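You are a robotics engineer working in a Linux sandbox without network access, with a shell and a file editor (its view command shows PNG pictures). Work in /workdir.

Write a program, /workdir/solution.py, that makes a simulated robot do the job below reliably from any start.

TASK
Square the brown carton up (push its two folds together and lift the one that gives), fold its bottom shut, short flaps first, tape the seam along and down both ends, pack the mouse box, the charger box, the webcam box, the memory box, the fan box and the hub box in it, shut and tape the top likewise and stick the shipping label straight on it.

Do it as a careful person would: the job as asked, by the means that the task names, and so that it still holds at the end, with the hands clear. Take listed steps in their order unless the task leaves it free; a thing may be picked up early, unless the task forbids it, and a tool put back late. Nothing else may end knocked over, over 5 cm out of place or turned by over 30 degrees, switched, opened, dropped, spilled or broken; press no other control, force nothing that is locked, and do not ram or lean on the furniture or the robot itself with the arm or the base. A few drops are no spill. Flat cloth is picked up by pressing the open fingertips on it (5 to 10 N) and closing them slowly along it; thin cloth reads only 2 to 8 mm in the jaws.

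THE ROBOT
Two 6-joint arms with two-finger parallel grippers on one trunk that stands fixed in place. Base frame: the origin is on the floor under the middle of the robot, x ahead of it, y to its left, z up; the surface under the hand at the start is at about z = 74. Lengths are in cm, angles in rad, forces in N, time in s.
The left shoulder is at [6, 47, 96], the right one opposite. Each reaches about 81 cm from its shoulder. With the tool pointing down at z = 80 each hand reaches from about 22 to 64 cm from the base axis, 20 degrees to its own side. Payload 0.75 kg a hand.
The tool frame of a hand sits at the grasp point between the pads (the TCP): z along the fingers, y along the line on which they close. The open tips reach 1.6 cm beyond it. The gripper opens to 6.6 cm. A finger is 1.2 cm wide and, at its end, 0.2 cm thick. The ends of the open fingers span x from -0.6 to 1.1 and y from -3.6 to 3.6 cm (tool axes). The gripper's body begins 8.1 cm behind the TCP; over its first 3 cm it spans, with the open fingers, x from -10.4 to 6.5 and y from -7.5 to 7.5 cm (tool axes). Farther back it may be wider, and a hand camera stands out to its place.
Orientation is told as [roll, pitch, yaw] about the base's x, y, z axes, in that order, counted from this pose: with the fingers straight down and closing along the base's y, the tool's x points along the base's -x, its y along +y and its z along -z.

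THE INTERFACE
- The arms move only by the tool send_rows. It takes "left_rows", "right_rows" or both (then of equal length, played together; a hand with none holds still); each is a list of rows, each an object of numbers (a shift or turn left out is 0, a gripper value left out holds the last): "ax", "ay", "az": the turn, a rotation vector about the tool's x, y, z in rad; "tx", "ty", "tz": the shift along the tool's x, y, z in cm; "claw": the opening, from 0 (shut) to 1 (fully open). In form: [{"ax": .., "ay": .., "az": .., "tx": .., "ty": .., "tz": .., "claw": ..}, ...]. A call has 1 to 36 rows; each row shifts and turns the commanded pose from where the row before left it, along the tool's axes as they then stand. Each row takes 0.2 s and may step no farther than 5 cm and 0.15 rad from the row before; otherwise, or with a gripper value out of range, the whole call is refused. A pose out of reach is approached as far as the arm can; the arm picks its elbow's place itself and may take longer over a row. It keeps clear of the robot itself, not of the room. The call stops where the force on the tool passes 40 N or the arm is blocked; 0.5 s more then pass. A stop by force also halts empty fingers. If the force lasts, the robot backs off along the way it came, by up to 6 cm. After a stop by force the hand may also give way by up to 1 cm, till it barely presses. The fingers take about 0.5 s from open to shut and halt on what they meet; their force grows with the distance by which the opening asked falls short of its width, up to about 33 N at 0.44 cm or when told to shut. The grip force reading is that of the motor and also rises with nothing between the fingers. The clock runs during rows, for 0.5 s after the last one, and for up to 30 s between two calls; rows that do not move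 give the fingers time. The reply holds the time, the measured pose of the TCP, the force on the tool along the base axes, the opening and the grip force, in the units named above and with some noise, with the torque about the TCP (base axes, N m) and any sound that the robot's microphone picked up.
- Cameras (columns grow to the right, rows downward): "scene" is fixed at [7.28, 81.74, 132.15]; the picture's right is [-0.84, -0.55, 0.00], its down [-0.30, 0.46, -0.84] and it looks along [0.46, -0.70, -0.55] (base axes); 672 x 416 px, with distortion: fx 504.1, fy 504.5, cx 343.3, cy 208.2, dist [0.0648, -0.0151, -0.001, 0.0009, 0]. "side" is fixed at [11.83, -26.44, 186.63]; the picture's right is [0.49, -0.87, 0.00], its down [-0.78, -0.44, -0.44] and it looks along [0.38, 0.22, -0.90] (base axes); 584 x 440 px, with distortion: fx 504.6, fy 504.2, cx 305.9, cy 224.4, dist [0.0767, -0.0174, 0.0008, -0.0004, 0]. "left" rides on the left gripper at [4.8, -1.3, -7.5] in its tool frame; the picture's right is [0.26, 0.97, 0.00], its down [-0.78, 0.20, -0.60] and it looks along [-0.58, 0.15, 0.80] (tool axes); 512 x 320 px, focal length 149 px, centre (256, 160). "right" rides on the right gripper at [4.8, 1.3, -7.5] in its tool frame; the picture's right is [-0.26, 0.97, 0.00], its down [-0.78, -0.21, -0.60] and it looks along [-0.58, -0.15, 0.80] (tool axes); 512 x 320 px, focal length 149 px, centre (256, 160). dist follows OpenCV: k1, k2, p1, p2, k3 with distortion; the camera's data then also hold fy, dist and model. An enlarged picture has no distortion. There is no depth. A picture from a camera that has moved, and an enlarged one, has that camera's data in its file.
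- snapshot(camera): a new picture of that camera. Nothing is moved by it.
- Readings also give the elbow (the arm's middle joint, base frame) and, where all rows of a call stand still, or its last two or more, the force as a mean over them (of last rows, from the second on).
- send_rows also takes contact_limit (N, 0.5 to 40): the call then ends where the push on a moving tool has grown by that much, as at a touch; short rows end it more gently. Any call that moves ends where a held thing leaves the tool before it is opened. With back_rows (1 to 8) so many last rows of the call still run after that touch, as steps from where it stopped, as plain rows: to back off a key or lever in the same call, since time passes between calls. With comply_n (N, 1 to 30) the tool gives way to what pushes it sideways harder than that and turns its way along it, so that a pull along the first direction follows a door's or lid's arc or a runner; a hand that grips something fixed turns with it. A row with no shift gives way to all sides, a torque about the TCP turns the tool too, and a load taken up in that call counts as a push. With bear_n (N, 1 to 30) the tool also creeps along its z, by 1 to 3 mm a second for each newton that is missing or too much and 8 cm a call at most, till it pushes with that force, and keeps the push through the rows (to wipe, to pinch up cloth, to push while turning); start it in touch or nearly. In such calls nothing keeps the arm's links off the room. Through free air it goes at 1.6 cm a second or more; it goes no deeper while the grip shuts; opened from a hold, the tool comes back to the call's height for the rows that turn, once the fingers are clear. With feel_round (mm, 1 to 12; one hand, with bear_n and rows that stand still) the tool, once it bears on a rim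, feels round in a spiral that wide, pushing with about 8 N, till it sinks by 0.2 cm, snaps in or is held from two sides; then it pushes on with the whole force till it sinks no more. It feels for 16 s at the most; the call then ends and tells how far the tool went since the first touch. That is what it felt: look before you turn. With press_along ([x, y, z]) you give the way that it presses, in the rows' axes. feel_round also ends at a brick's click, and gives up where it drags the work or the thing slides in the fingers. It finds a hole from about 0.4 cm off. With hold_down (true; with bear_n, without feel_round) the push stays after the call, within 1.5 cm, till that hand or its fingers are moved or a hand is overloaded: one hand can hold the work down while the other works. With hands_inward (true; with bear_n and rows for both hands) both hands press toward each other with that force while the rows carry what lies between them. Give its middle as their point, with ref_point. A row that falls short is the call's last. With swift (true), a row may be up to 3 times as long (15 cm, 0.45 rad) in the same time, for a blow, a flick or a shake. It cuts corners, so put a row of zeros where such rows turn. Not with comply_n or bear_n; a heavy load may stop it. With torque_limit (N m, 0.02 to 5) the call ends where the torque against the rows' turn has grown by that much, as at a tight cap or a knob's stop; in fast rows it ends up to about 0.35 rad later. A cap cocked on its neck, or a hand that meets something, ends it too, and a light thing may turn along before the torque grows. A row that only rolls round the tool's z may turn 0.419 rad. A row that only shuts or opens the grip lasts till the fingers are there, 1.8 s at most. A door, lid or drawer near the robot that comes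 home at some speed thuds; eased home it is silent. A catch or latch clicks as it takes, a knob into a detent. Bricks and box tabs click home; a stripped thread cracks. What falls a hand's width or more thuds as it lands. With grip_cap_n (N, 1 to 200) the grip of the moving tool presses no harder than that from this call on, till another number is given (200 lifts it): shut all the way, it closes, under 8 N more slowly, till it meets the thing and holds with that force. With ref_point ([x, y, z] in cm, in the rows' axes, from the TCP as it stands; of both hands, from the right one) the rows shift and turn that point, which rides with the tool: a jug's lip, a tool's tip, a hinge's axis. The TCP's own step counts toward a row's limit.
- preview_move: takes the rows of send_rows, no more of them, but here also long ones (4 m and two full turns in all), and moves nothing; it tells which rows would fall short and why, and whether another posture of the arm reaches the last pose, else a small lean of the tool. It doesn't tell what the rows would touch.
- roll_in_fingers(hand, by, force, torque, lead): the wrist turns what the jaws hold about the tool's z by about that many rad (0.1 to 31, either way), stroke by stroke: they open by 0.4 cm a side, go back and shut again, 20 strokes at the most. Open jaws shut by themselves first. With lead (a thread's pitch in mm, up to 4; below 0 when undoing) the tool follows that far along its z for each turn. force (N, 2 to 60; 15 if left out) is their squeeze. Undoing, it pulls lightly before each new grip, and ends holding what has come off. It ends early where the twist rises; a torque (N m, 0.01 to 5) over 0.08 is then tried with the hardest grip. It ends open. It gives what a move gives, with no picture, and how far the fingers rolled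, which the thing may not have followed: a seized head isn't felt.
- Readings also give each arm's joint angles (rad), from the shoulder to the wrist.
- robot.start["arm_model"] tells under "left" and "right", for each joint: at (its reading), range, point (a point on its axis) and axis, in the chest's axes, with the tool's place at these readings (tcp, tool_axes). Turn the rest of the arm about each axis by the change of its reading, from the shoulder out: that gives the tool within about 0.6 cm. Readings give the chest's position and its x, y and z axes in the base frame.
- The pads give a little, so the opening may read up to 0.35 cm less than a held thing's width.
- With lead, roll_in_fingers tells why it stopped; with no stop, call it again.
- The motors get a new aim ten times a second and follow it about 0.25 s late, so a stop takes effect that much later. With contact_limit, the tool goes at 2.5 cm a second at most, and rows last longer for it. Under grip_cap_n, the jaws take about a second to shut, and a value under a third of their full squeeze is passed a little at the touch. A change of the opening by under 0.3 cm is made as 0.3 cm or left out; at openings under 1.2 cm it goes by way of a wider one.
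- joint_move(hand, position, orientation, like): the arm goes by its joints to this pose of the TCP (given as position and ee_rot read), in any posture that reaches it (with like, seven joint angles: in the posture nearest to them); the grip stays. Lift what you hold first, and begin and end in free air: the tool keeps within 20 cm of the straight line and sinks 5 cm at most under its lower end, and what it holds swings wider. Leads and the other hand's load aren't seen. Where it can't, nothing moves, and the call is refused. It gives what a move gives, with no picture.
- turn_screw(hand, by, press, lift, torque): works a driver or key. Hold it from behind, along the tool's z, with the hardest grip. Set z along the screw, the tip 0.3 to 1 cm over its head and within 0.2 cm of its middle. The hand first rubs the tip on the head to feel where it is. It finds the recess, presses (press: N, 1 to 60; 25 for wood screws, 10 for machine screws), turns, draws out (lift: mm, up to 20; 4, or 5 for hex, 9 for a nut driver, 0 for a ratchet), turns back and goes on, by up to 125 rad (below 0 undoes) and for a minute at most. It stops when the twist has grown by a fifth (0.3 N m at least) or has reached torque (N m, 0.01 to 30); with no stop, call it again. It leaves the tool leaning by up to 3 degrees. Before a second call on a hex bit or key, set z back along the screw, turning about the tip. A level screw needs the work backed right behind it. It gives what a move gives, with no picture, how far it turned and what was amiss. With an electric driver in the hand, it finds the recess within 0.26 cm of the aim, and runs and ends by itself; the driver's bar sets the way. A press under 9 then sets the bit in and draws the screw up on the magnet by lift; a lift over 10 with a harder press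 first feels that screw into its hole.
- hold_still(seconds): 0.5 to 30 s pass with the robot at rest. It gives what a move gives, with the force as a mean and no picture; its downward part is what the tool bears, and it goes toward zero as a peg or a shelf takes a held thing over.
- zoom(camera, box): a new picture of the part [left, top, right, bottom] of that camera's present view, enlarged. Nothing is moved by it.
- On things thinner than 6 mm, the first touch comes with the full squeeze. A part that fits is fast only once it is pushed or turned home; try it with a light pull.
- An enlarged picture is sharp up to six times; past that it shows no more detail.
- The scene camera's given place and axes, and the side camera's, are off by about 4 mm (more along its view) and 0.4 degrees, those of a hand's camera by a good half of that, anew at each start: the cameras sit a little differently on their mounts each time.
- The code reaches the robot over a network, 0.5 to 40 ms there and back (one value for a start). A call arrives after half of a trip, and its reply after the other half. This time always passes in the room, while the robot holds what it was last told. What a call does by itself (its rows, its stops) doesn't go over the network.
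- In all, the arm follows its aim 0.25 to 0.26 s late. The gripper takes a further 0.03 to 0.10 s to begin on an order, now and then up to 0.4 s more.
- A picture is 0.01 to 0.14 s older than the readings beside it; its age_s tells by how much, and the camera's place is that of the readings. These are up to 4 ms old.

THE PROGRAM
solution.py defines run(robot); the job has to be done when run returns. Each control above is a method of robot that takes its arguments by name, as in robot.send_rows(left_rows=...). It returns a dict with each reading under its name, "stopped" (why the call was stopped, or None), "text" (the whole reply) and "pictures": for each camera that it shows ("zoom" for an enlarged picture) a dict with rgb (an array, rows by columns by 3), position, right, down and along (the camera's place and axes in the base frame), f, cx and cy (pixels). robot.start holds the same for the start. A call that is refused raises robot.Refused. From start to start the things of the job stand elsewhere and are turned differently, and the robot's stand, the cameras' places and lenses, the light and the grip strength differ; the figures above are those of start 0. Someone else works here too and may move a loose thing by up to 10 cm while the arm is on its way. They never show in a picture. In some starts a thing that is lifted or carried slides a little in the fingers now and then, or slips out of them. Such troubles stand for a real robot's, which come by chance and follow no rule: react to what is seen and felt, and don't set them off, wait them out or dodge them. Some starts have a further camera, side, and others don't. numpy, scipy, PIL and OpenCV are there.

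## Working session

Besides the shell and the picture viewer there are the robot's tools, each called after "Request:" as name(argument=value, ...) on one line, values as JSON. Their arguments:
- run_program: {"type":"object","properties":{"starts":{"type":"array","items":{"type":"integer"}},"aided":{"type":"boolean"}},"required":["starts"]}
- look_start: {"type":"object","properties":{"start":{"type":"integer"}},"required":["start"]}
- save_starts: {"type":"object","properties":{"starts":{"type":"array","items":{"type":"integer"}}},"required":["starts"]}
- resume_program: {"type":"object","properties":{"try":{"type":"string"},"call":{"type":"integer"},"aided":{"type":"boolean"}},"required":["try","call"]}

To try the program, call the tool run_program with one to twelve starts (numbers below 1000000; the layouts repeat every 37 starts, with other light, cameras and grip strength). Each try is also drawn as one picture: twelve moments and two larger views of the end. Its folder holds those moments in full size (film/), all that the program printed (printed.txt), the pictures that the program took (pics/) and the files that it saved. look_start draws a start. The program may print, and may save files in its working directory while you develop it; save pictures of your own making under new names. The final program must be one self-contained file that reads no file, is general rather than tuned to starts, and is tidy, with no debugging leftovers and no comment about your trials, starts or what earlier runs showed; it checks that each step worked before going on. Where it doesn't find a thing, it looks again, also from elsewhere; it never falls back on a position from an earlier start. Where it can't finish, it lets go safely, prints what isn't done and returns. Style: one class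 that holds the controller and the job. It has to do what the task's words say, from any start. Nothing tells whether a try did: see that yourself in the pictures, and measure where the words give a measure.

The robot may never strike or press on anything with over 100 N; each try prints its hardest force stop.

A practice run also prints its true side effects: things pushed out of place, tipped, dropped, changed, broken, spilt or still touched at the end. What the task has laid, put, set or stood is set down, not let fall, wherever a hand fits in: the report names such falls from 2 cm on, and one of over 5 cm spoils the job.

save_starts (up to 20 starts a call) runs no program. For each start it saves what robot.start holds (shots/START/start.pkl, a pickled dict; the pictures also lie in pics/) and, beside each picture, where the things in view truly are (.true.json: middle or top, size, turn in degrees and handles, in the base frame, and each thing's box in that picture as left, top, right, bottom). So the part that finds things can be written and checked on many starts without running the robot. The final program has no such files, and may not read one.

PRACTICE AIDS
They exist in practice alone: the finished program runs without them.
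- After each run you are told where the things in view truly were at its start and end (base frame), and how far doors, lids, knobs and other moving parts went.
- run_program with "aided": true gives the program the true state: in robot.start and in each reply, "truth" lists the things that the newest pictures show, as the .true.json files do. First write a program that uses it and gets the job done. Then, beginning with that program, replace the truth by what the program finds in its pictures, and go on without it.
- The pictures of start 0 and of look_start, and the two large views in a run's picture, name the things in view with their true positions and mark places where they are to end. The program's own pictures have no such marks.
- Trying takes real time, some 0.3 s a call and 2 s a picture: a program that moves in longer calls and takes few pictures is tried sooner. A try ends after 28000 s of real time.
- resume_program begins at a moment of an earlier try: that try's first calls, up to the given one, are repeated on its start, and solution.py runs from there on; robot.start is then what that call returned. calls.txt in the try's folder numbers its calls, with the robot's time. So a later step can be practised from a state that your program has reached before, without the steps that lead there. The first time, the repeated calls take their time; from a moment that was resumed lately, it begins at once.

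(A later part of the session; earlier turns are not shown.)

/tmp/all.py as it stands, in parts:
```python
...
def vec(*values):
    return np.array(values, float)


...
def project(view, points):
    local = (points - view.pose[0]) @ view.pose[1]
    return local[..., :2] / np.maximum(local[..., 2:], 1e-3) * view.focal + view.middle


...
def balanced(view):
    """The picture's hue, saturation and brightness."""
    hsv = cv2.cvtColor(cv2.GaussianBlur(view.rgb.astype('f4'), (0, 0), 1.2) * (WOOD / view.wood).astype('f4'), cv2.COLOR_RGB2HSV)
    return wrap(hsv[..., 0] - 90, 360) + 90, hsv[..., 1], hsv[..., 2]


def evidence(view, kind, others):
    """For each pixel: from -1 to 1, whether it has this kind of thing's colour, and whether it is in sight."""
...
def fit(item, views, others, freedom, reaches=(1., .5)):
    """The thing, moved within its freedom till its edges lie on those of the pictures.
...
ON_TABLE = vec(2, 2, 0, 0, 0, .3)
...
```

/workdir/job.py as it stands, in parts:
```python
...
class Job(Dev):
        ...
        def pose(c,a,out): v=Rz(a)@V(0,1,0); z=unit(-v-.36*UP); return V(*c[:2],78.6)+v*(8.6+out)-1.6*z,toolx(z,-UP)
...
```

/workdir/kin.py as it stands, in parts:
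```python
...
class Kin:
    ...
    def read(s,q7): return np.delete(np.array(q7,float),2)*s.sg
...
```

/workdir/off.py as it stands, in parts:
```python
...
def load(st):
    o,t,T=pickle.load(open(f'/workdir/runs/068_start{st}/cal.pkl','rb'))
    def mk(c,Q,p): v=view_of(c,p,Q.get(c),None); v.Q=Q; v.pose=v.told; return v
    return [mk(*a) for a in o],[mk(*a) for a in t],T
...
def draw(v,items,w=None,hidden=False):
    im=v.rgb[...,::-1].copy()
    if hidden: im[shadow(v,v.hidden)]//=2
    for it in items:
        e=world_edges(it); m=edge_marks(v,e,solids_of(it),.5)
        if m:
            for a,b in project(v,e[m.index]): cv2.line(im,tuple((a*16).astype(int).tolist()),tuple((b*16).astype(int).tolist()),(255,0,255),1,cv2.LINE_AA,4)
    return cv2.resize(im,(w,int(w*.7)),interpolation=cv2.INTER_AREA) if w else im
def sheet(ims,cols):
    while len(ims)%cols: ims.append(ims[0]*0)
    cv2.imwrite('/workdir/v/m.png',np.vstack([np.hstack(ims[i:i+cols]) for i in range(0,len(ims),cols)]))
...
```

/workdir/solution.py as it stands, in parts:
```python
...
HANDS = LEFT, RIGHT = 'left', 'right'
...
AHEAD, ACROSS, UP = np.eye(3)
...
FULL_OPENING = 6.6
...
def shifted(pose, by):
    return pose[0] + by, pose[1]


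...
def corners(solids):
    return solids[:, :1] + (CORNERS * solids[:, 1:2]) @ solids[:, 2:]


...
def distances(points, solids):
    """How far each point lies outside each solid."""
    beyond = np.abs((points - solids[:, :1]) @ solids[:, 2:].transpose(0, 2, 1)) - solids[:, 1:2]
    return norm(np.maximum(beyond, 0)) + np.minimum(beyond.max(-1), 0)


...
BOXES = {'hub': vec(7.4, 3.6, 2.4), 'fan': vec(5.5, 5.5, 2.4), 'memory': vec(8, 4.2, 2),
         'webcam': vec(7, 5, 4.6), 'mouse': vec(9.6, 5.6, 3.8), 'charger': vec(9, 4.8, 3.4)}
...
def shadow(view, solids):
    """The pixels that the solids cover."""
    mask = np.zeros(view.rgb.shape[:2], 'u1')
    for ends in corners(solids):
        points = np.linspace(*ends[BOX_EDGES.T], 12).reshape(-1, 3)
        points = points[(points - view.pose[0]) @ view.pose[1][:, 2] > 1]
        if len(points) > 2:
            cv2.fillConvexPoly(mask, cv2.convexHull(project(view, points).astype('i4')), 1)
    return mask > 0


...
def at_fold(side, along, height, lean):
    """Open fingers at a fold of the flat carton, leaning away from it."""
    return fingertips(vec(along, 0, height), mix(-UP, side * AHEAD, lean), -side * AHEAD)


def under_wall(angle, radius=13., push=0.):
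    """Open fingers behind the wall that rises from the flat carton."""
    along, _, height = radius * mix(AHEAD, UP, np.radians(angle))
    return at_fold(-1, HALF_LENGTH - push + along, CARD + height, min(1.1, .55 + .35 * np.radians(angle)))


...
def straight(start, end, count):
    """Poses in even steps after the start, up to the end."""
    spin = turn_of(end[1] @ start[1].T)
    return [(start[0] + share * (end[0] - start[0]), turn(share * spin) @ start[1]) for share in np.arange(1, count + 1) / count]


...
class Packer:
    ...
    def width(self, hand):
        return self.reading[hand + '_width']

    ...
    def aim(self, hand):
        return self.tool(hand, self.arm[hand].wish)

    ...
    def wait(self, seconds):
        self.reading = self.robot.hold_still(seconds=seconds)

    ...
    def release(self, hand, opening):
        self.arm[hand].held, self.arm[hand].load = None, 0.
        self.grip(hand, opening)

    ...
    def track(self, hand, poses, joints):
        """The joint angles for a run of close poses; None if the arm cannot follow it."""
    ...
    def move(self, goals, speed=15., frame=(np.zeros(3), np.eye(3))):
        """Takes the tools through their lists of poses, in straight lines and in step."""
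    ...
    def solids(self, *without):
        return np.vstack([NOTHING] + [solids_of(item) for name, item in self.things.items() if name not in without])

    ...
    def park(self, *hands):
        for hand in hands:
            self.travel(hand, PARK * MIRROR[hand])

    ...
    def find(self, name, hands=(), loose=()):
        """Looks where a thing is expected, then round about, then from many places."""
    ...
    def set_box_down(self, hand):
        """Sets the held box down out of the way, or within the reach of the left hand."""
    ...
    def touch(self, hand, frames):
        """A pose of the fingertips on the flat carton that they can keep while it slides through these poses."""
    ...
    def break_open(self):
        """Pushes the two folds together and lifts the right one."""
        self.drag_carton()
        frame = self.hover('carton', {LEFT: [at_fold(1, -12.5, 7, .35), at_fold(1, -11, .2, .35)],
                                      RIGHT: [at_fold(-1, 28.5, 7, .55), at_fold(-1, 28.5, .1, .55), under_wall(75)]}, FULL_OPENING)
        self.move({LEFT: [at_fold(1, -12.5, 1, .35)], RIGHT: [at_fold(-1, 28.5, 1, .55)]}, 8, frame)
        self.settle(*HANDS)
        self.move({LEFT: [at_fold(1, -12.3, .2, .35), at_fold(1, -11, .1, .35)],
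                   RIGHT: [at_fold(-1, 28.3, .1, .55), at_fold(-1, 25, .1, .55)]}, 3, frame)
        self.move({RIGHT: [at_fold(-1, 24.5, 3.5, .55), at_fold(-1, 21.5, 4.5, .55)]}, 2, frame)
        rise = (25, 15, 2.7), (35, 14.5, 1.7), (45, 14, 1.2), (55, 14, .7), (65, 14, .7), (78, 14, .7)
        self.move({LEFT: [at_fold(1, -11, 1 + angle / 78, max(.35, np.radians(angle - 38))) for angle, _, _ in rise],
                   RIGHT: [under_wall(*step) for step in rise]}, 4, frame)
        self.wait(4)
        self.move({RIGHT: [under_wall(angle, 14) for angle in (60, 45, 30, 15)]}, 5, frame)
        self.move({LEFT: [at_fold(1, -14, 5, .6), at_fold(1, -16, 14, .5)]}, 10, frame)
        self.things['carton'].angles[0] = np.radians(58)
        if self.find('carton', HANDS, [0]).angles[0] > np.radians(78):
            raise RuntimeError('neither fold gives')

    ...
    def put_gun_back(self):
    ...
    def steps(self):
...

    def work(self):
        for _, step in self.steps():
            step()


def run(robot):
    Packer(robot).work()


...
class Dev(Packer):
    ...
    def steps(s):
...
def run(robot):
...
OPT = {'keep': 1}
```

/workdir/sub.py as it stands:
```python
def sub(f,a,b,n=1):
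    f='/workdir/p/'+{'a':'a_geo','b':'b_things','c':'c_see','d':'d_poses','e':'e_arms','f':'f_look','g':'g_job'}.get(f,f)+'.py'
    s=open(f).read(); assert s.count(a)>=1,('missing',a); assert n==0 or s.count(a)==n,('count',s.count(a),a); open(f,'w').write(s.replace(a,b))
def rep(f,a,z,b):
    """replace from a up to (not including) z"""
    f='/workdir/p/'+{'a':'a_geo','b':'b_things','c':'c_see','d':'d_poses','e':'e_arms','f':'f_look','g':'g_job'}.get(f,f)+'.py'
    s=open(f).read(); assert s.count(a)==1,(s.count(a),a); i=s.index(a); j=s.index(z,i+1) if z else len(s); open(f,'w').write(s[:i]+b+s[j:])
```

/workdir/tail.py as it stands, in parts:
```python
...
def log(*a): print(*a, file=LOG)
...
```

```bash
cd /workdir && for r in 012 013 014; do echo "--- $r"; grep -v "^import\|^from\|^$" runs/${r}_start4/solution.py | cut -c1-220;  cut -c1-260 runs/${r}_start4/log.txt | head -24; done
```

```text
--- 012
def run(robot):
    d=Dev(robot); d.load('a'); c,u,v=d.c,d.u,d.v
    def hand(sg,uu,z,tilt):
        zz=-UP*np.cos(tilt)+sg*u*np.sin(tilt); return c+u*uu+UP*z-zz*1.6, toolx(zz,-sg*u)
    def ph(n):
        d.zoom('scene',c+u*27+UP*2,5,n+'r')
        r=robot.zoom(camera='right',box=[170,80,350,190]); d.n+=1; cv2.imwrite(n+'c.png',r['pictures']['zoom']['rgb'][...,::-1]); d.snap('scene')
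    d.move({L:hand(1,-12.0,.2,.35),Rt:hand(-1,28.0,.1,.55)}); d.brief()
    d.move({Rt:hand(-1,25,.1,.55),L:hand(1,-11.,.1,.35)},speed=4); d.brief()
    for i,z in enumerate((.3,.6,.9,1.2,1.5,1.8,2.2,2.8,3.5)):
        d.move({Rt:hand(-1,25-z*.15,z,.55)},speed=2); d.brief(z); log([(t['centre'],t['now']) for t in d.r['truth'] if t['name'].endswith('back wall')])
        if i in(1,3,5): ph(f'a{i}')
    d.save('b')
 n 27 l e[0.3 0.1 0.8] F[ 5 -3 -1] | r e[-0.2  0.3  0.1] F[1 1 1] [44.5, 1.3, 74.2] -91.0 0 kw=178 lbf=0 ltf=0 lw=2 rbf=-0 rw=2
 n 28 l e[0.7 0.5 1.1] F[-8 13 11] | r e[ 0.7 -1.3  0.1] F[ -6 -16   5] [44.6, 1.8, 74.2] -93.0 0 ktf=0 kw=178 lbf=0 ltf=0 lw=2 rbf=-0 rw=2
0.3 n 29 l e[0.7 0.5 1.1] F[-8 14 10] | r e[ 0.6 -1.3 -0.1] F[ -4 -15   2] [44.6, 1.8, 74.2] -93.0 0 ktf=0 kw=178 lbf=0 ltf=0 lw=2 rbf=-0 rw=2
[([43.8, -14.2, 75.1], 178.0)]
0.6 n 30 l e[0.8 0.5 1. ] F[-8 14 10] | r e[ 0.6 -1.4 -0.4] F[  2 -13  -4] [44.6, 1.8, 74.2] -93.0 0 ktf=0 kw=178 lbf=0 ltf=0 lw=2 rbf=-0 rw=2
[([43.8, -14.2, 75.1], 178.0)]
0.9 n 34 l e[0.8 0.5 1. ] F[-7 14 10] | r e[ 0.5 -1.4 -0.6] F[  2 -14  -5] [44.6, 1.8, 74.2] -93.0 0 ktf=0 kw=178 lbf=0 ltf=0 lw=2 rtf=-0 rw=2
[([43.8, -14.1, 75.3], 178.0)]
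1.2 n 35 l e[0.8 0.5 1.1] F[-6 13  9] | r e[ 0.5 -1.3 -0.6] F[  2 -14  -6] [44.6, 1.8, 74.3] -93.0 1 ktf=0 kw=178 lbf=0 ltf=0 lw=2 rtf=-0 rw=2
[([43.8, -14.1, 75.4], 178.0)]
1.5 n 39 l e[0.9 0.6 1. ] F[-6 15 10] | r e[ 0.6 -1.4 -0.6] F[  2 -13  -5] [44.7, 1.9, 74.4] -93.0 1 ktf=0 kw=178 lbf=0 ltf=0 lw=2 rtf=-0 rw=2
[([43.9, -14.1, 75.7], 178.0)]
1.8 n 40 l e[0.9 0.6 1. ] F[-6 14  9] | r e[ 0.6 -1.4 -0.5] F[  3 -15  -5] [44.7, 1.9, 74.5] -93.0 2 ktf=0 kw=178 lbf=0 ltf=0 lw=2 rtf=-0 rw=2
[([43.9, -14.0, 75.9], 178.0)]
2.2 n 44 l e[0.9 0.6 1. ] F[-6 14 11] | r e[ 0.6 -1.4 -0.5] F[  3 -14  -4] [44.7, 1.9, 74.6] -93.0 2 ktf=0 kw=178 lbf=0 ltf=0 lw=2 rtf=-0 rw=2
[([43.9, -14.0, 76.2], 178.0)]
2.8 n 45 l e[1.  0.6 1.1] F[-6 14 10] | r e[ 0.6 -1.4 -0.6] F[  0 -15  -4] [44.8, 1.9, 74.8] -93.0 3 ktf=0 kw=178 lbf=0 ltf=0 lw=2 rtf=-0 rw=2
[([43.9, -13.9, 76.6], 178.0)]
3.5 n 46 l e[1.  0.7 1.1] F[-5 15 11] | r e[ 0.5 -1.5 -0.6] F[ -2 -16  -4] [44.8, 2.0, 75.0] -93.0 4 ktf=0 kw=178 lbf=0 ltf=0 lw=2 rtf=-0 rw=2
[([44.0, -13.9, 77.1], 178.0)]
SAVED b call 46
--- 013
def run(robot):
    d=Dev(robot); d.load('b'); c,u,v=d.c,d.u,d.v
    def hand(sg,uu,z,tilt):
        zz=-UP*np.cos(tilt)+sg*u*np.sin(tilt); return c+u*uu+UP*z-zz*1.6, toolx(zz,-sg*u)
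    for i,uu in enumerate((24,23.5,23,22.5,22,21.5,21)):
        d.move({Rt:hand(-1,uu,3.5+i*.2,.55)},speed=2); d.brief(uu)
    d.zoom('scene',c+u*5+UP*6,20,'a0')
    d.save('c')
24 n 47 l e[1.1 0.8 1. ] F[-6 15 13] | r e[ 0.6 -1.7 -0.5] F[ -3 -19  -1] [44.8, 2.0, 74.2] -93.0 0 ktf=0 kw=168 lbf=0 ltf=0 lw=12 rbf=-0 rw=12
23.5 n 48 l e[1.1 0.8 1. ] F[-4 15 13] | r e[ 0.9 -2.1 -0.6] F[ -2 -21  -1] [44.9, 2.1, 74.2] -93.0 0 ktf=0 kw=167 fbf=0 lbf=0 ltf=0 lw=13 rw=13
23 n 49 l e[1.3 1.  1. ] F[-4 18 11] | r e[ 0.9 -2.4 -0.7] F[ -2 -23  -1] [45.0, 2.3, 74.2] -94.0 0 ktf=0 kw=167 fbf=0 lbf=0 ltf=0 lw=13 rw=13
22.5 n 50 l e[1.4 1.2 1. ] F[-4 18 12] | r e[ 1.1 -2.6 -0.7] F[ -3 -26   0] [45.1, 2.5, 74.2] -94.0 0 ktf=0 kw=166 fbf=0 lbf=0 ltf=0 lw=14 rw=14
22 n 51 l e[1.5 1.3 1. ] F[-4 20 14] | r e[ 1.3 -2.9 -0.5] F[ -3 -28   1] [45.2, 2.6, 74.2] -93.0 0 ktf=0 kw=165 fbf=0 lbf=0 ltf=0 lw=15 rw=15
21.5 n 52 l e[1.6 1.4 1. ] F[-2 19 13] | r e[ 1.5 -3.3 -0.5] F[ -3 -29   1] [45.3, 2.7, 74.2] -93.0 0 ktf=0 kw=164 fbf=0 lbf=0 ltf=0 lw=16 rw=16
21 n 53 l e[1.6 1.5 1. ] F[-2 20 13] | r e[ 1.8 -3.7 -0.5] F[ -4 -30   2] [45.5, 2.8, 74.2] -93.0 0 ktf=0 kw=163 fbf=0 lbf=0 ltf=0 lw=17 rw=17
SAVED c call 54
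--- 014
def run(robot):
    d=Dev(robot); d.load('c'); c,u,v=d.c,d.u,d.v
    def hand(sg,uu,z,tilt):
        zz=-UP*np.cos(tilt)+sg*u*np.sin(tilt); return c+u*uu+UP*z-zz*1.6, toolx(zz,-sg*u)
    def arc(a,r=15,push=0): a=np.radians(a); return hand(-1,10.3-push+r*np.cos(a),.3+r*np.sin(a),.55+a*.35)
    for a,r,p in ((25,15,2),(35,14.5,1),(45,14,.5),(55,14,0)):
        d.move({Rt:arc(a,r,p),L:hand(1,-11,1.,max(.35,np.radians(a-30)))},speed=4); d.brief(a)
    d.move({Rt:arc(30,14)},speed=4); d.brief('rel')
    for a in (60,70,80,90):
        d.move({Rt:arc(a,14),L:hand(1,-10.5,2.,np.radians(a-38))},speed=6); d.brief(a)
    d.zoom('scene',c+u*5+UP*6,22,'a0')
    d.move({Rt:arc(45,14)},speed=6); d.brief('rel')
    d.zoom('scene',c+u*5+UP*6,22,'a1')
    d.r=robot.hold_still(seconds=5); d.n+=1; d.brief()
    d.save('d')
25 n 55 l e[1.7 1.8 0.2] F[ 6 13  1] | r e[ 0.5 -1.3  0. ] F[  4 -13   2] [45.5, 3.0, 74.2] -94.0 0 ktf=0 kw=153 lbf=0 ltf=0 lw=27 rtf=-0 rw=27
35 n 56 l e[1.7 1.8 0.2] F[ 5 12  1] | r e[ 0.3 -0.9 -0.1] F[ 3 -9  1] [45.4, 2.9, 74.2] -93.0 0 kw=145 lbf=0 ltf=0 lw=35 rbf=-0 rtf=-0 rw=35
45 n 57 l e[1.6 1.7 0.4] F[ 6 12  0] | r e[ 0.6 -0.8  0.3] F[-1 -9  2] [45.4, 2.8, 74.2] -93.0 0 kw=135 lbf=0 ltf=0 lw=45 rbf=-0 rtf=-0 rw=45
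55 n 58 l e[1.3 1.3 0.5] F[9 6 3] | r e[ 0.6 -0.6  0.6] F[-1 -7  4] [45.1, 2.3, 74.2] -93.0 0 kw=125 lbf=0 ltf=0 lw=55 rbf=-0 rtf=-0 rw=55
rel n 59 l e[1.2 1.2 0.5] F[5 5 1] | r e[ 0.4 -0.7  0.4] F[  1 -11   8] [45.0, 2.5, 74.2] -92.0 0 kw=149 lbf=0 ltf=0 lw=31 rbf=-0 rtf=-0 rw=31
60 n 60 l e[1.2 1.4 0.2] F[ 0 11  0] | r e[ 0.4 -0.6  0.5] F[-2 -7  2] [45.1, 2.3, 74.2] -93.0 0 ktf=0 kw=121 lbf=0 ltf=0 lw=59 rtf=-0 rw=59
70 n 61 l e[0.9 1.1 0.2] F[6 7 1] | r e[ 0.5 -0.2  1.1] F[-6 -8  9] [45.0, 1.5, 74.2] -93.0 0 kw=107 lbf=0 ltf=0 lw=73 rbf=-0 rtf=-0 rw=73
80 n 62 l e[0.5 0.6 0.3] F[2 4 2] | r e[ 0.3 -0.   1.1] F[-4 -5  7] [45.4, 0.4, 74.2] -96.0 0 kw=95 lbf=0 ltf=0 lw=85 rbf=-0 rtf=-0 rw=85
90 n 63 l e[0.3 0.1 0.6] F[2 3 5] | r e[ 0.  -0.1  0.4] F[-5 -5  2] [45.0, -0.8, 74.2] -96.0 0 kw=82 lbf=0 ltf=0 lw=98 rbf=-0 rtf=-0 rw=98
rel n 65 l e[0.3 0.1 0.6] F[2 0 7] | r e[-0.4  0.1 -0.2] F[ 5  2 -4] [45.2, 0.6, 74.2] -96.0 0 kw=127 lbf=0 ltf=0 lw=53 rbf=-0 rtf=-0 rw=53
 n 67 l e[0.3 0.1 0.6] F[2 0 7] | r e[-0.4 -0.1 -0.3] F[ 3  1 -4] [45.2, 0.6, 74.2] -96.0 0 kw=128 lbf=0 ltf=0 lw=52 rbf=-0 rtf=-0 rw=52
SAVED d call 67
```

```bash
cd /workdir && cat >> off.py <<'EOF'
def kept(pat):
    f=sorted(glob.glob('/workdir/runs/'+pat))[0]; name,item,V,a,others,T=pickle.load(open(f,'rb'))
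    for v in V: v.rgb=cv2.imdecode(v.rgb,1); v.shades=np.log(v.rgb.astype('f4')+30)
    return name,item,V,a,others,T
EOF
cat > x/c1.py <<'EOF'
from off import *
name,item,V,a,others,T=kept('071_start7/f0068*.pkl')
for v in V:
    h,s,b=balanced(v); px=project(v,item.pose[0]+vec(1,0,2.3)).astype(int); print(v.camera,v.wood,px,v.rgb[px[1],px[0]],h[px[1],px[0]],s[px[1],px[0]],b[px[1],px[0]])
m=fit(item,V,others,ON_TABLE); print(m.quality,m.pose[0])
sheet([cv2.resize(np.hstack([draw(v,[item],hidden=True),cv2.cvtColor(((evidence(v,name,others)[...,0]+1)*127).astype('u1'),cv2.COLOR_GRAY2BGR)]),(600,230)) for v in V],2)
EOF
PYTHONPATH=. python3 x/c1.py
```

```text
Traceback (most recent call last):
  File "/workdir/x/c1.py", line 1, in <module>
    from off import *
  File "/workdir/off.py", line 3, in <module>
    exec(''.join(open(f).read() for f in sorted(glob.glob('/workdir/p/[abc]_*.py'))))
    ~~~~^^^^^^^^^^^^^^^^^^^^^^^^^^^^^^^^^^^^^^^^^^^^^^^^^^^^^^^^^^^^^^^^^^^^^^^^^^^^^
  File "<string>", line 9, in <module>
ModuleNotFoundError: No module named 'cv2'
```

View /workdir/v/m.png

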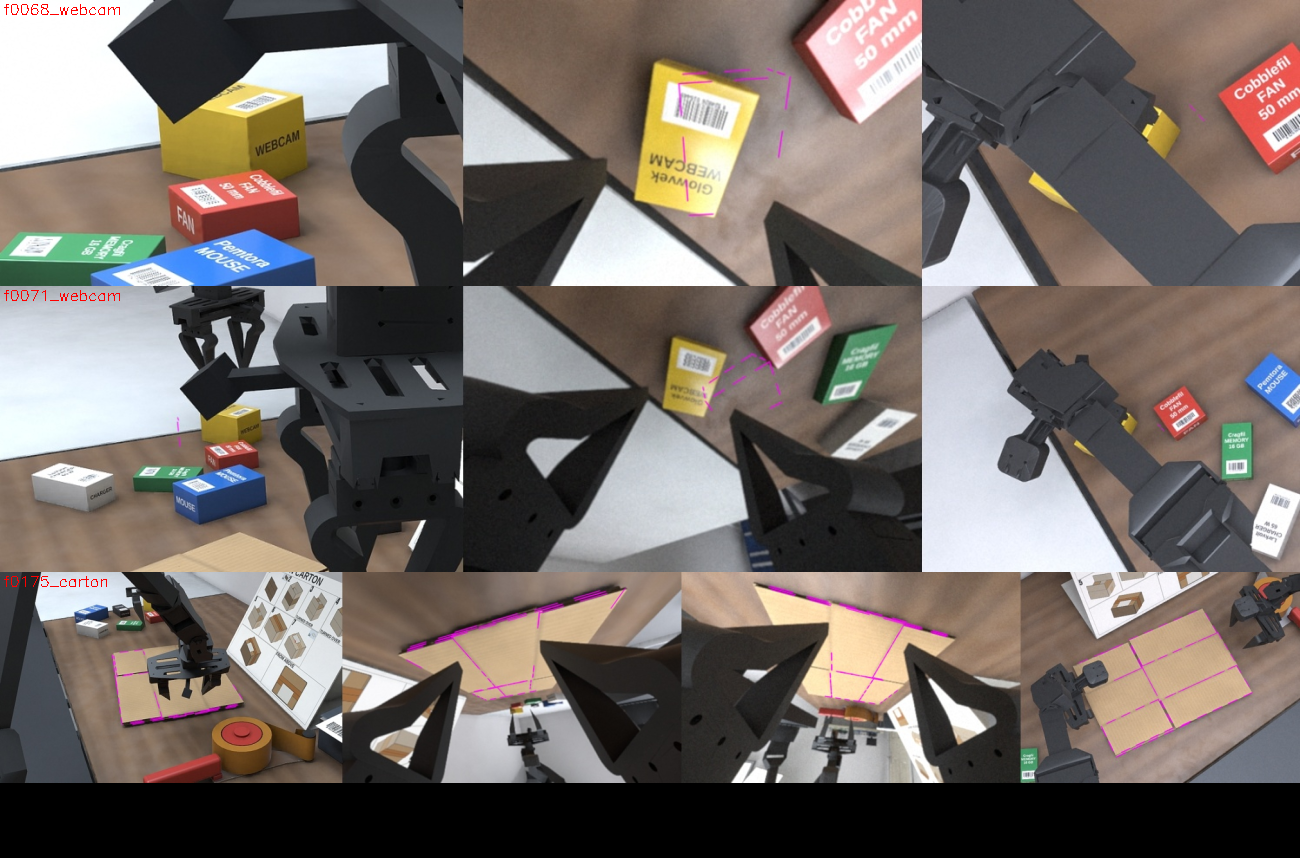

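```bash
cd /workdir && cat > px <<'EOF'
#!/bin/bash
cd /workdir; f=$1; shift; PYTHONPATH=$PYTHONPATH:/workdir python3 x/$f.py "$@"
EOF
chmod +x px; ./px c1
```

```text
scene [134. 114.  98.] [355 137] [238 214 114] 46.22464 0.5773784 0.88794684
left [158. 133. 111.] [239 155] [238 205  82] 46.00067 0.67989075 0.74899894
side [134. 112.  97.] [259 203] [70 72 80] 155.19821 0.015173203 0.27443567
0.9762055989704197 [56.55 58.67 76.3 ]
```

View /workdir/v/m.png

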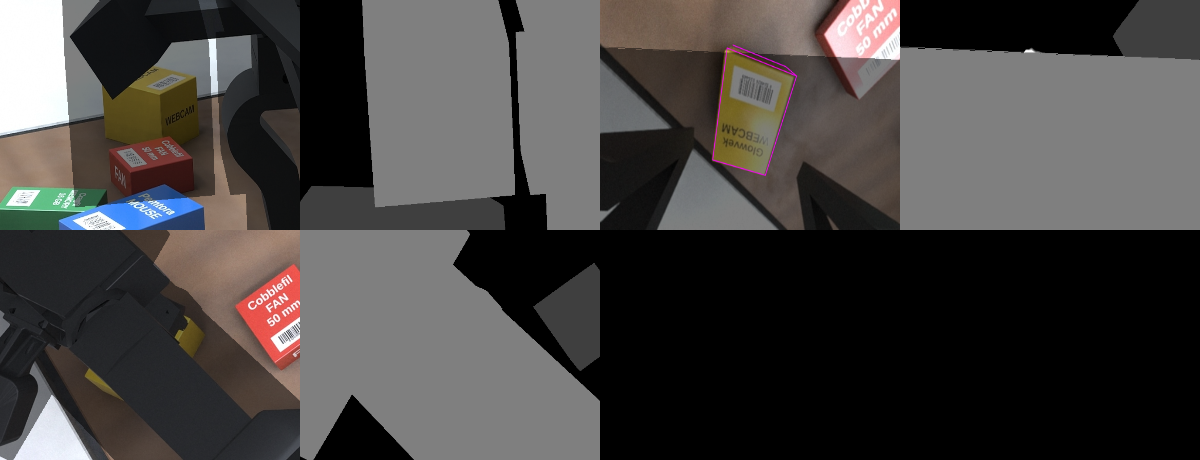

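```bash
cd /workdir && python3 - <<'EOF'
from sub import *
sub('c',"    for ends in corners(solids):\n        points = np.linspace(*ends","    for ends in corners(solids[distances(view.pose[0][None], solids)[:, 0] > .5]):\n        points = np.linspace(*ends")
rep('g',"        self.move({LEFT: [at_fold(1, -12.3, .2, .35)","        self.wait(4)","""        self.move({LEFT: [at_fold(1, -12.3, .25, .35), at_fold(1, -11, .25, .35)],
                   RIGHT: [at_fold(-1, 28.3, .15, .55), at_fold(-1, 25.6, .15, .55)]}, 3, frame)
        self.move({RIGHT: [at_fold(-1, 25.3, 1.8, .55), at_fold(-1, 24.6, 3.6, .6), under_wall(18, 15.5, 2.1)]}, 2, frame)
        rise = (25, 15, 1.9), (35, 14.5, 1.3), (45, 14, .9), (55, 14, .6), (65, 14, .6), (78, 14, .6)
        self.move({LEFT: [at_fold(1, -11, 1 + angle / 78, max(.35, np.radians(angle - 38))) for angle, _, _ in rise],
                   RIGHT: [under_wall(*step) for step in rise]}, 4, frame)
""")
rep('g',"    def work(self):","def run(robot)",'''    def back_off(self, hand):
        """Draws the hand back from what it may touch."""
        pose = self.aim(hand)
        for way in 3 * UP - 5 * pose[1][:, 2], -5 * pose[1][:, 2], 5 * UP:
            if self.track(hand, straight(pose, shifted(pose, way), 4), self.arm[hand].wish):
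                return self.move({hand: [shifted(pose, way)]}, 6)

    def recover(self):
        """Puts down what the hands hold, takes them away and looks at the things anew."""
        for hand in RIGHT, LEFT:
            name = self.arm[hand].held
            if name == 'gun':
                self.put_gun_back()
            elif name in BOXES:
                self.set_box_down(hand)
            else:
                self.release(hand, min(FULL_OPENING, self.width(hand) + 2))
                self.back_off(hand)
        self.park(*HANDS)
        for name in list(self.things):
            self.find(name, loose=range(5))

    def work(self):
        for _, step in self.steps():
            for tries_left in 2, 1, 0:
                try:
                    step()
                    break
                except (RuntimeError, self.robot.Refused):
                    if not tries_left:
                        raise
                    self.recover()


''')
EOF
./px c1 >/dev/null; ./build run=071_start7 from=2 keep=1; sed -i 's/for tries_left in 2, 1, 0:/for tries_left in range(OPT.get("tries",0),-1,-1):/' solution.py
python3 - <<'EOF'
s=open('/workdir/build').read()
s=s.replace("    src+=open","    src=src.replace('for tries_left in 2, 1, 0:','for tries_left in range(OPT.get(\"tries\", 2), -1, -1):')\n    src+=open")
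open('/workdir/build','w').write(s)
EOF
```

```text
resume 071_start7 call 155
```

Request:
resume_program(try="071_start7", call=155, aided=true)

```text
start 7: the program ran to its end; ended at 1068 s after 509 calls; force stops 0; side effects: none; picture: runs/072_start7/film.png
truly, at the start (base frame, cm): brown carton middle [38.3, 10.3, 74.2], turned -70.0 degrees; mouse box middle [47.7, 34.4, 75.9], turned -76.0 degrees; brown carton inside top [34.1, 8.8, 82.3], turned -70.0 degrees; charger box middle [32.4, 45.8, 75.7], turned 35.0 degrees; webcam box middle [61.7, 29.8, 76.3], turned -133.0 degrees; memory box middle [44.0, 44.7, 75.0], turned -122.0 degrees; fan box middle [53.6, 48.4, 75.2], turned -87.0 degrees; hub box middle [60.6, 19.7, 75.2], turned -98.0 degrees; shipping label middle [61.9, -39.9, 81.5], turned -82.0 degrees; brown carton front bottom flap middle [29.7, 7.3, 74.2], turned to 0.0 degrees (shut 90.0, open 0.0); brown carton left bottom flap middle [29.1, 10.2, 74.8], turned to 0.0 degrees (shut 90.0, open 0.0); brown carton back bottom flap middle [35.1, -7.8, 75.1], turned to 0.0 degrees (shut 90.0, open 0.0); brown carton left wall middle [37.3, 13.1, 74.8], turned to 2.0 degrees (shut 90.0, open 0.0); brown carton right bottom flap middle [36.4, -10.5, 74.5], turned to -0.0 degrees (shut 90.0, open 0.0); brown carton back wall middle [43.7, -4.8, 75.1], turned to 178.0 degrees (shut 90.0, open 0.0); brown carton right wall middle [44.7, -7.6, 74.5], turned to 2.0 degrees (shut 90.0, open 0.0)
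truly, at the end (base frame, cm): brown carton middle [32.0, -12.9, 79.2], turned 169.0 degrees; mouse box middle [33.1, -8.0, 76.2], turned -10.0 degrees; charger box middle [33.0, -7.6, 79.8], turned 170.0 degrees; webcam box middle [34.5, 0.0, 77.0], turned 80.0 degrees; memory box middle [26.8, -5.4, 75.7], turned -12.0 degrees; fan box middle [39.4, -10.2, 75.9], turned 75.0 degrees; hub box middle [40.0, -2.7, 75.9], turned -13.0 degrees; shipping label middle [33.1, -8.7, 84.5], turned -101.0 degrees; red tape gun middle [42.0, -30.3, 76.9], turned 12.0 degrees
truly, parts that move: brown carton front bottom flap turns from 90 (shut) to 0 (open) degrees: 0 at the start, -0.9 to 90.3 on the way, 90 at the end; brown carton left bottom flap turns from 90 (shut) to 0 (open) degrees: 0 at the start, 0 to 141.8 on the way, 89.7 at the end; brown carton back bottom flap turns from 90 (shut) to 0 (open) degrees: 0 at the start, -2.6 to 90.3 on the way, 90 at the end; brown carton left wall turns from 90 (shut) to 0 (open) degrees: 2 at the start, 2 to 96.8 on the way, 89.4 at the end; brown carton right bottom flap turns from 90 (shut) to 0 (open) degrees: -0 at the start, -0 to 141.5 on the way, 89.7 at the end; brown carton back wall turns from 90 (shut) to 0 (open) degrees: 178 at the start, 45 to 178 on the way, 90.6 at the end; brown carton right wall turns from 90 (shut) to 0 (open) degrees: 2 at the start, 2 to 135 on the way, 89.4 at the end; brown carton left top flap turns from 90 (shut) to 0 (open) degrees: 0 at the start, 0 to 144.9 on the way, 89.9 at the end
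```

```bash
cd /workdir && ./lg | sed -E 's/ +/ /g; s/\[ /[/g; s/ \]/]/g' | cut -c1-230 | tail -n +14 | head -70
```

```text
 . 177 t305 r [39. -15.3 76.1] lag[-0.3 -0. -0.3] F[4. 3. -4.] w6.60 settle:901 break_open:1340 square_up:1356
 . 178 t306 r [39.5 -15.3 76.5] lag[0.3 -0. 0.1] F[-1. 0. -3.] w6.60 settle:901 break_open:1340 square_up:1356
 . 179 t307 r [39.1 -15.3 76.4] lag[-0.1 0. 0.] F[4. 3. -3.] w6.60 settle:901 break_open:1340 square_up:1356
 . 180 t309 l [48. 25.9 75.8] lag[0.8 1.1 0.1] F[-4. 13. 10.] w6.60 r [40.4 -13.3 75.9] lag[0.6 -0.8 0.4] F[-7. -19. 15.] w6.60 break_open:1341 square_up:1356
 . 181 t312 r [40.6 -12.5 79.2] lag[0.5 -1.9 -1.2] F[2. -17. -0.] w6.60 break_open:1343 square_up:1356
 . 182 t317 l [47.8 26.5 77.] lag[0.5 1.2 -0.3] F[-2. 8. 2.] w6.58 r [42.8 -0.7 90.9] lag[0.7 0.2 2.] F[-2. -6. 14.] w6.60 break_open:1345 square_up:1356
 . 184 t326 r [40.1 -11.6 79.2] lag[0.1 -0.1 0.] F[-4. -3. 2.] w6.60 break_open:1348 square_up:1356
 . 185 t328 l [48.4 30.2 89.2] lag[0.2 0.3 -0.2] F[-0. 0. -3.] w6.58 break_open:1349 square_up:1356
 189 spot carton lying [45.08 14.66 74.] yaw -101.5 [61. 0. 0. 0. 0.] q0.75 c0.59 moved 1.2 | err [-0.22 0.06 -0.2] 0.5 bab=0 bat=0 baw=152 leb=0 let=0 lew=28 rib=0 rit=0 riw=28 | break_open:1351 square_up:1356
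 . 190 t333 l [30.3 21.4 83.1] lag[0.2 -0. 0.1] F[1. -0. 2.] w0.00 travel:993 approach:1002 hover:1077
 193 spot carton lying [45.02 14.66 74.] yaw -101.5 [61. 0. 0. 0. 0.] q0.76 c0.75 moved 0.1 | err [-0.28 0.06 -0.2] 0.5 bab=0 bat=0 baw=152 frb=0 leb=0 lew=28 rib=0 rit=0 riw=28 | hover:1078 square_up:1357
 . 194 t335 l [32.8 19.7 77.1] lag[0.3 -0. 0.1] F[-2. 2. 4.] w0.00 square_up:1358
 . 195 t336 l [33.3 19.1 76.] lag[0.8 -0.6 1.1] F[-8. 6. 20.] w0.00 square_up:1360
 . 196 t337 r [40.4 -9.3 79.7] lag[0.2 -0.1 -0.] F[-2. -4. 3.] w6.60 travel:993 approach:1002 square_up:1365
 . 197 t344 r [45.1 11.8 84.6] lag[0.7 -0.2 0.8] F[-6. -12. 8.] w6.60 square_up:1366
 . 199 t355 r [41.7 -2.9 86.7] lag[0.2 -0.2 -0.3] F[5. 4. -5.] w6.60 square_up:1368
 202 spot carton lying [45.99 15.74 74.] yaw -99.8 [-1. 0. 0. 0. 0.] q0.85 c0.55 moved 1.5 | err [-0.21 0.14 -0.2] 0.2 bab=0 baw=45 frb=-0 frt=0 leb=1 lew=91 rib=0 rit=0 riw=91 | square_up:1370
 . 203 t358 l [30.9 22. 94.9] lag[0. -0.1 -0.2] F[0. -1. -3.] w0.00 r [41.5 -10.4 91.9] lag[0. -0.2 -0.3] F[5. 3. -3.] w6.60 square_up:1377
STEP 3 stand it up call 203 t 358 real 118
 . 204 t365 l [28.1 54.3 106.8] lag[-0. 0. 0.1] F[2. -1. -4.] w0.00 travel:993 park:1006 stand_up:1404
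 . 205 t373 r [29.1 11.5 91.7] lag[0.1 -0.1 -0.1] F[-1. -7. 3.] w5.00 travel:993 approach:1002 hover:1077
 208 spot carton tube [46.04 15.81 82.35] yaw -99.8 [-1. 0. 0. 0. 0.] q0.84 c0.63 moved 0.0 | err [-0.17 0.13 -0.] 0.2 bab=0 bat=0 baw=89 frb=-0 leb=1 lew=91 rib=0 rit=0 riw=91 | hover:1078 pinch:1386 stand_up:1405
 . 209 t374 r [31.4 12.5 91.2] lag[0. -0.1 0.1] F[-0. -7. 2.] w5.00 pinch:1387 stand_up:1405
 . 210 t375 r [34.2 13.7 90.4] lag[0.1 -0.2 -0.1] F[-2. -8. 3.] w5.00 pinch:1389 stand_up:1405
 . 211 t377 r [34.3 13.8 90.5] lag[0.2 -0. 0.] F[-2. -8. 3.] w0.26 grip:875 pinch:1390 stand_up:1405
 . 212 t382 r [46.5 -4.2 102.4] lag[0.1 -0.2 -0.2] F[-8. -6. -4.] w0.26 carry_tube:1400 stand_up:1408
 . 213 t384 r [46.6 -4.2 98.5] lag[0.2 -0.2 -0.1] F[3. 1. 7.] w0.26 carry_tube:1401 stand_up:1408
 . 214 t386 r [46.7 -4.3 98.5] lag[0.3 -0.3 -0.1] F[-1. -0. -1.] w4.62 grip:875 release:883 let_go_of_flap:1396
 . 215 t387 r [46.5 -7.5 103.3] lag[0.1 -0.1 -0.3] F[-0. 0. -2.] w4.62 let_go_of_flap:1397 stand_up:1410
 218 spot carton tube [38.5 1.14 87.1] yaw -89.9 [9. 0. 0. 0. 0.] q0.89 c0.41 moved 1.2 | err [-0.15 0.09 0.] 0.1 bab=0 bat=0 baw=99 frb=0 leb=1 rib=0 rit=0 riw=81 | stand_up:1412
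STEP 4 fold the short bottom flaps call 218 t 387 real 131
 . 219 t389 r [47.9 -6.1 102.9] lag[0. -0.1 -0.1] F[-9. -6. -2.] w5.02 travel:993 approach:1002 hover:1077
 222 spot carton tube [38.5 1.13 87.1] yaw -90.0 [9. 0. 0. 0. 0.] q0.93 c0.53 moved 0.0 | err [-0.15 0.11 0.] -0.0 bab=0 bat=0 baw=99 frb=0 leb=1 rib=0 rit=0 riw=81 | hover:1078 pinch:1386 fold_bottom_short_flaps:1435
 . 223 t390 r [47.4 -4.7 100.8] lag[0.1 -0.1 -0.2] F[1. 1. 2.] w5.02 pinch:1387 fold_bottom_short_flaps:1435
 . 224 t391 r [47.2 -4.5 100.6] lag[-0.1 0.1 -0.4] F[6. 5. 0.] w5.02 settle:901 pinch:1388 fold_bottom_short_flaps:1435
 . 225 t392 r [47.3 -4.6 101.2] lag[0. -0.1 0.2] F[0. -0. -3.] w5.02 settle:901 pinch:1388 fold_bottom_short_flaps:1435
 . 226 t393 r [46.8 -2.9 98.8] lag[0.1 -0. 0.3] F[0. -1. 3.] w5.02 pinch:1389 fold_bottom_short_flaps:1435
 . 227 t394 r [46.7 -2.9 98.7] lag[0. 0. 0.2] F[-1. -2. 5.] w0.26 grip:875 pinch:1390 fold_bottom_short_flaps:1435
 . 228 t398 l [44.6 16. 106.1] lag[0. -0.1 0.1] F[-5. 4. -1.] w0.00 travel:993 approach:1002 fold_short_flap:1422
 . 229 t399 l [44.6 14.6 100.] lag[0. -0. 0.] F[1. -0. 3.] w0.00 fold_short_flap:1423 fold_bottom_short_flaps:1436
 . 230 t401 l [44.9 10.5 99.6] lag[0.4 0.3 0.1] F[-6. 8. 0.] w0.00 fold_short_flap:1425 fold_bottom_short_flaps:1436
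 . 231 t404 l [43.8 8.9 90.3] lag[0.1 -0.9 1.4] F[5. -11. 7.] w0.00 fold_short_flap:1426 fold_bottom_short_flaps:1436
 . 233 t420 l [44.1 10.1 104.6] lag[0.3 0.2 -0.2] F[1. -1. -3.] w0.00 fold_short_flap:1428 fold_bottom_short_flaps:1436
 236 spot carton tube [38.31 0.61 87.11] yaw -90.4 [3. 0. 94. 0. 0.] q0.90 c0.43 moved 0.8 | err [-0.13 0.14 -0.06] -0.4 bab=0 bat=-0 baw=92 frb=0 leb=94 let=0 lew=88 rib=0 riw=88 | fold_short_flap:1430 fold_bottom_short_flaps:143
 . 237 t422 r [46.6 -2.7 98.4] lag[-0.1 0.1 -0.1] F[2. 2. 2.] w4.62 grip:875 release:883 let_go_of_flap:1396
 . 238 t423 r [46.8 -6.5 103.5] lag[0.2 -0.2 0.1] F[1. -0. -3.] w4.62 let_go_of_flap:1397 fold_bottom_short_flaps:1437
 . 239 t428 r [28.7 -54. 106.4] lag[0.1 -0.1 -0.1] F[4. -1. 2.] w4.62 travel:993 park:1006 fold_bottom_short_flaps:1438
 . 240 t431 l [48. 7.7 103.] lag[0.2 0. -0.1] F[-8. 5. -2.] w5.04 travel:993 approach:1002 hover:1077
 243 spot carton tube [38.28 0.6 87.11] yaw -90.4 [3. 0. 94. 0. 0.] q0.89 c0.52 moved 0.0 | err [-0.16 0.12 0.04] -0.4 bab=0 baw=92 frb=0 leb=94 let=0 lew=88 rib=0 riw=88 | hover:1078 pinch:1386 fold_bottom_short_flaps:1439
 . 244 t433 l [47.2 6.1 100.9] lag[0.1 -0.1 -0.1] F[2. -1. 3.] w5.04 pinch:1387 fold_bottom_short_flaps:1439
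 . 245 t434 l [46.6 4.5 98.4] lag[0.1 -0.1 -0.1] F[1. -2. 3.] w5.04 pinch:1389 fold_bottom_short_flaps:1439
 . 246 t435 l [46.6 4.4 98.3] lag[0.1 -0.1 -0.2] F[1. 1. 5.] w0.26 grip:875 pinch:1390 fold_bottom_short_flaps:1439
 . 247 t439 r [44.4 -14.5 106.] lag[0.1 -0.1 -0.] F[-5. -5. -2.] w0.00 travel:993 approach:1002 fold_short_flap:1422
 . 248 t440 r [44.3 -12.9 100.] lag[-0. -0. -0.] F[0. 1. 2.] w0.00 fold_short_flap:1423 fold_bottom_short_flaps:1440
 . 249 t442 r [44.7 -9.3 99.4] lag[0.4 -0.8 -0.2] F[-5. -9. -0.] w0.00 fold_short_flap:1425 fold_bottom_short_flaps:1440
 . 250 t445 r [43.5 -7.8 89.6] lag[-0. 0.4 0.6] F[5. 10. 2.] w0.00 fold_short_flap:1426 fold_bottom_short_flaps:1440
 . 252 t460 r [43.7 -8.5 104.6] lag[0.1 -0.2 -0.3] F[0. 0. -3.] w0.00 fold_short_flap:1428 fold_bottom_short_flaps:1440
 255 spot carton tube [38.22 0.18 87.22] yaw -90.6 [1. 86. 94. 0. 0.] q0.89 c0.53 moved 0.2 | err [-0.13 0.08 0.12] 0.4 bab=-0 bat=-0 baw=91 frb=0 leb=85 lew=89 rib=86 rit=0 riw=89 | fold_short_flap:1430 fold_bottom_short_flaps:14
 . 256 t465 r [28.7 -54.1 106.4] lag[0.1 -0.2 -0.1] F[4. -2. 2.] w0.00 travel:993 park:1006 fold_bottom_short_flaps:1441
 . 257 t470 l [34.1 2.2 99.7] lag[0.1 0. -0.3] F[-3. 8. -3.] w0.26 carry_tube:1400 fold_bottom_short_flaps:1445
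 . 258 t471 l [34.2 2. 98.7] lag[0.2 -0.2 0.2] F[-0. -2. 6.] w0.26 carry_tube:1401 fold_bottom_short_flaps:1445
 . 259 t472 l [34.1 2. 98.3] lag[0.1 -0.1 -0.2] F[-0. 1. 2.] w4.62 grip:875 release:883 let_go_of_flap:1396
 . 260 t474 l [30.8 2.1 103.1] lag[0.2 -0.1 -0.3] F[-0. 1. -4.] w4.62 let_go_of_flap:1397 fold_bottom_short_flaps:1446
 263 spot carton tube [37.96 -6.21 87.1] yaw -0.1 [2. 86. 94. 0. 0.] q0.84 c0.50 moved 0.2 | err [-0.2 0.04 0.] -0.1 bab=0 baw=92 frb=0 leb=85 lew=88 rib=86 riw=88 | fold_bottom_short_flaps:1448
STEP 5 shut and tape the bottom call 263 t 474 real 177
 . 264 t477 l [36.2 7.3 105.8] lag[0.2 0. -0.3] F[-2. 1. 1.] w0.00 travel:993 approach:1002 hover:1077
 . 265 t480 r [35.9 -19.9 106.] lag[0. -0.2 -0.1] F[-1. -1. 2.] w0.00 travel:993 approach:1002 hover:1077
 269 spot carton tube [37.93 -6.16 87.1] yaw 0.0 [2. 86. 94. 0. 0.] q0.87 c0.53 moved 0.1 | err [-0.21 0.1 0.] 0.0 bab=0 baw=92 frb=0 leb=85 lew=88 rib=86 riw=88 | hover:1078 close_long_flaps:1462 tape_seam:1597
 . 270 t482 l [36.2 4.9 98.] lag[0.2 -0. -0.1] F[2. 0. 3.] w0.00 r [36. -17.3 98.] lag[0.1 -0.2 -0.1] F[-0. 1. 2.] w0.00 close_long_flaps:1463 tape_seam:1597
 . 271 t483 l [35.9 4.8 97.9] lag[-0. -0.1 -0.1] F[6. -4. -1.] w0.00 settle:901 close_long_flaps:1464 tape_seam:1597
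```

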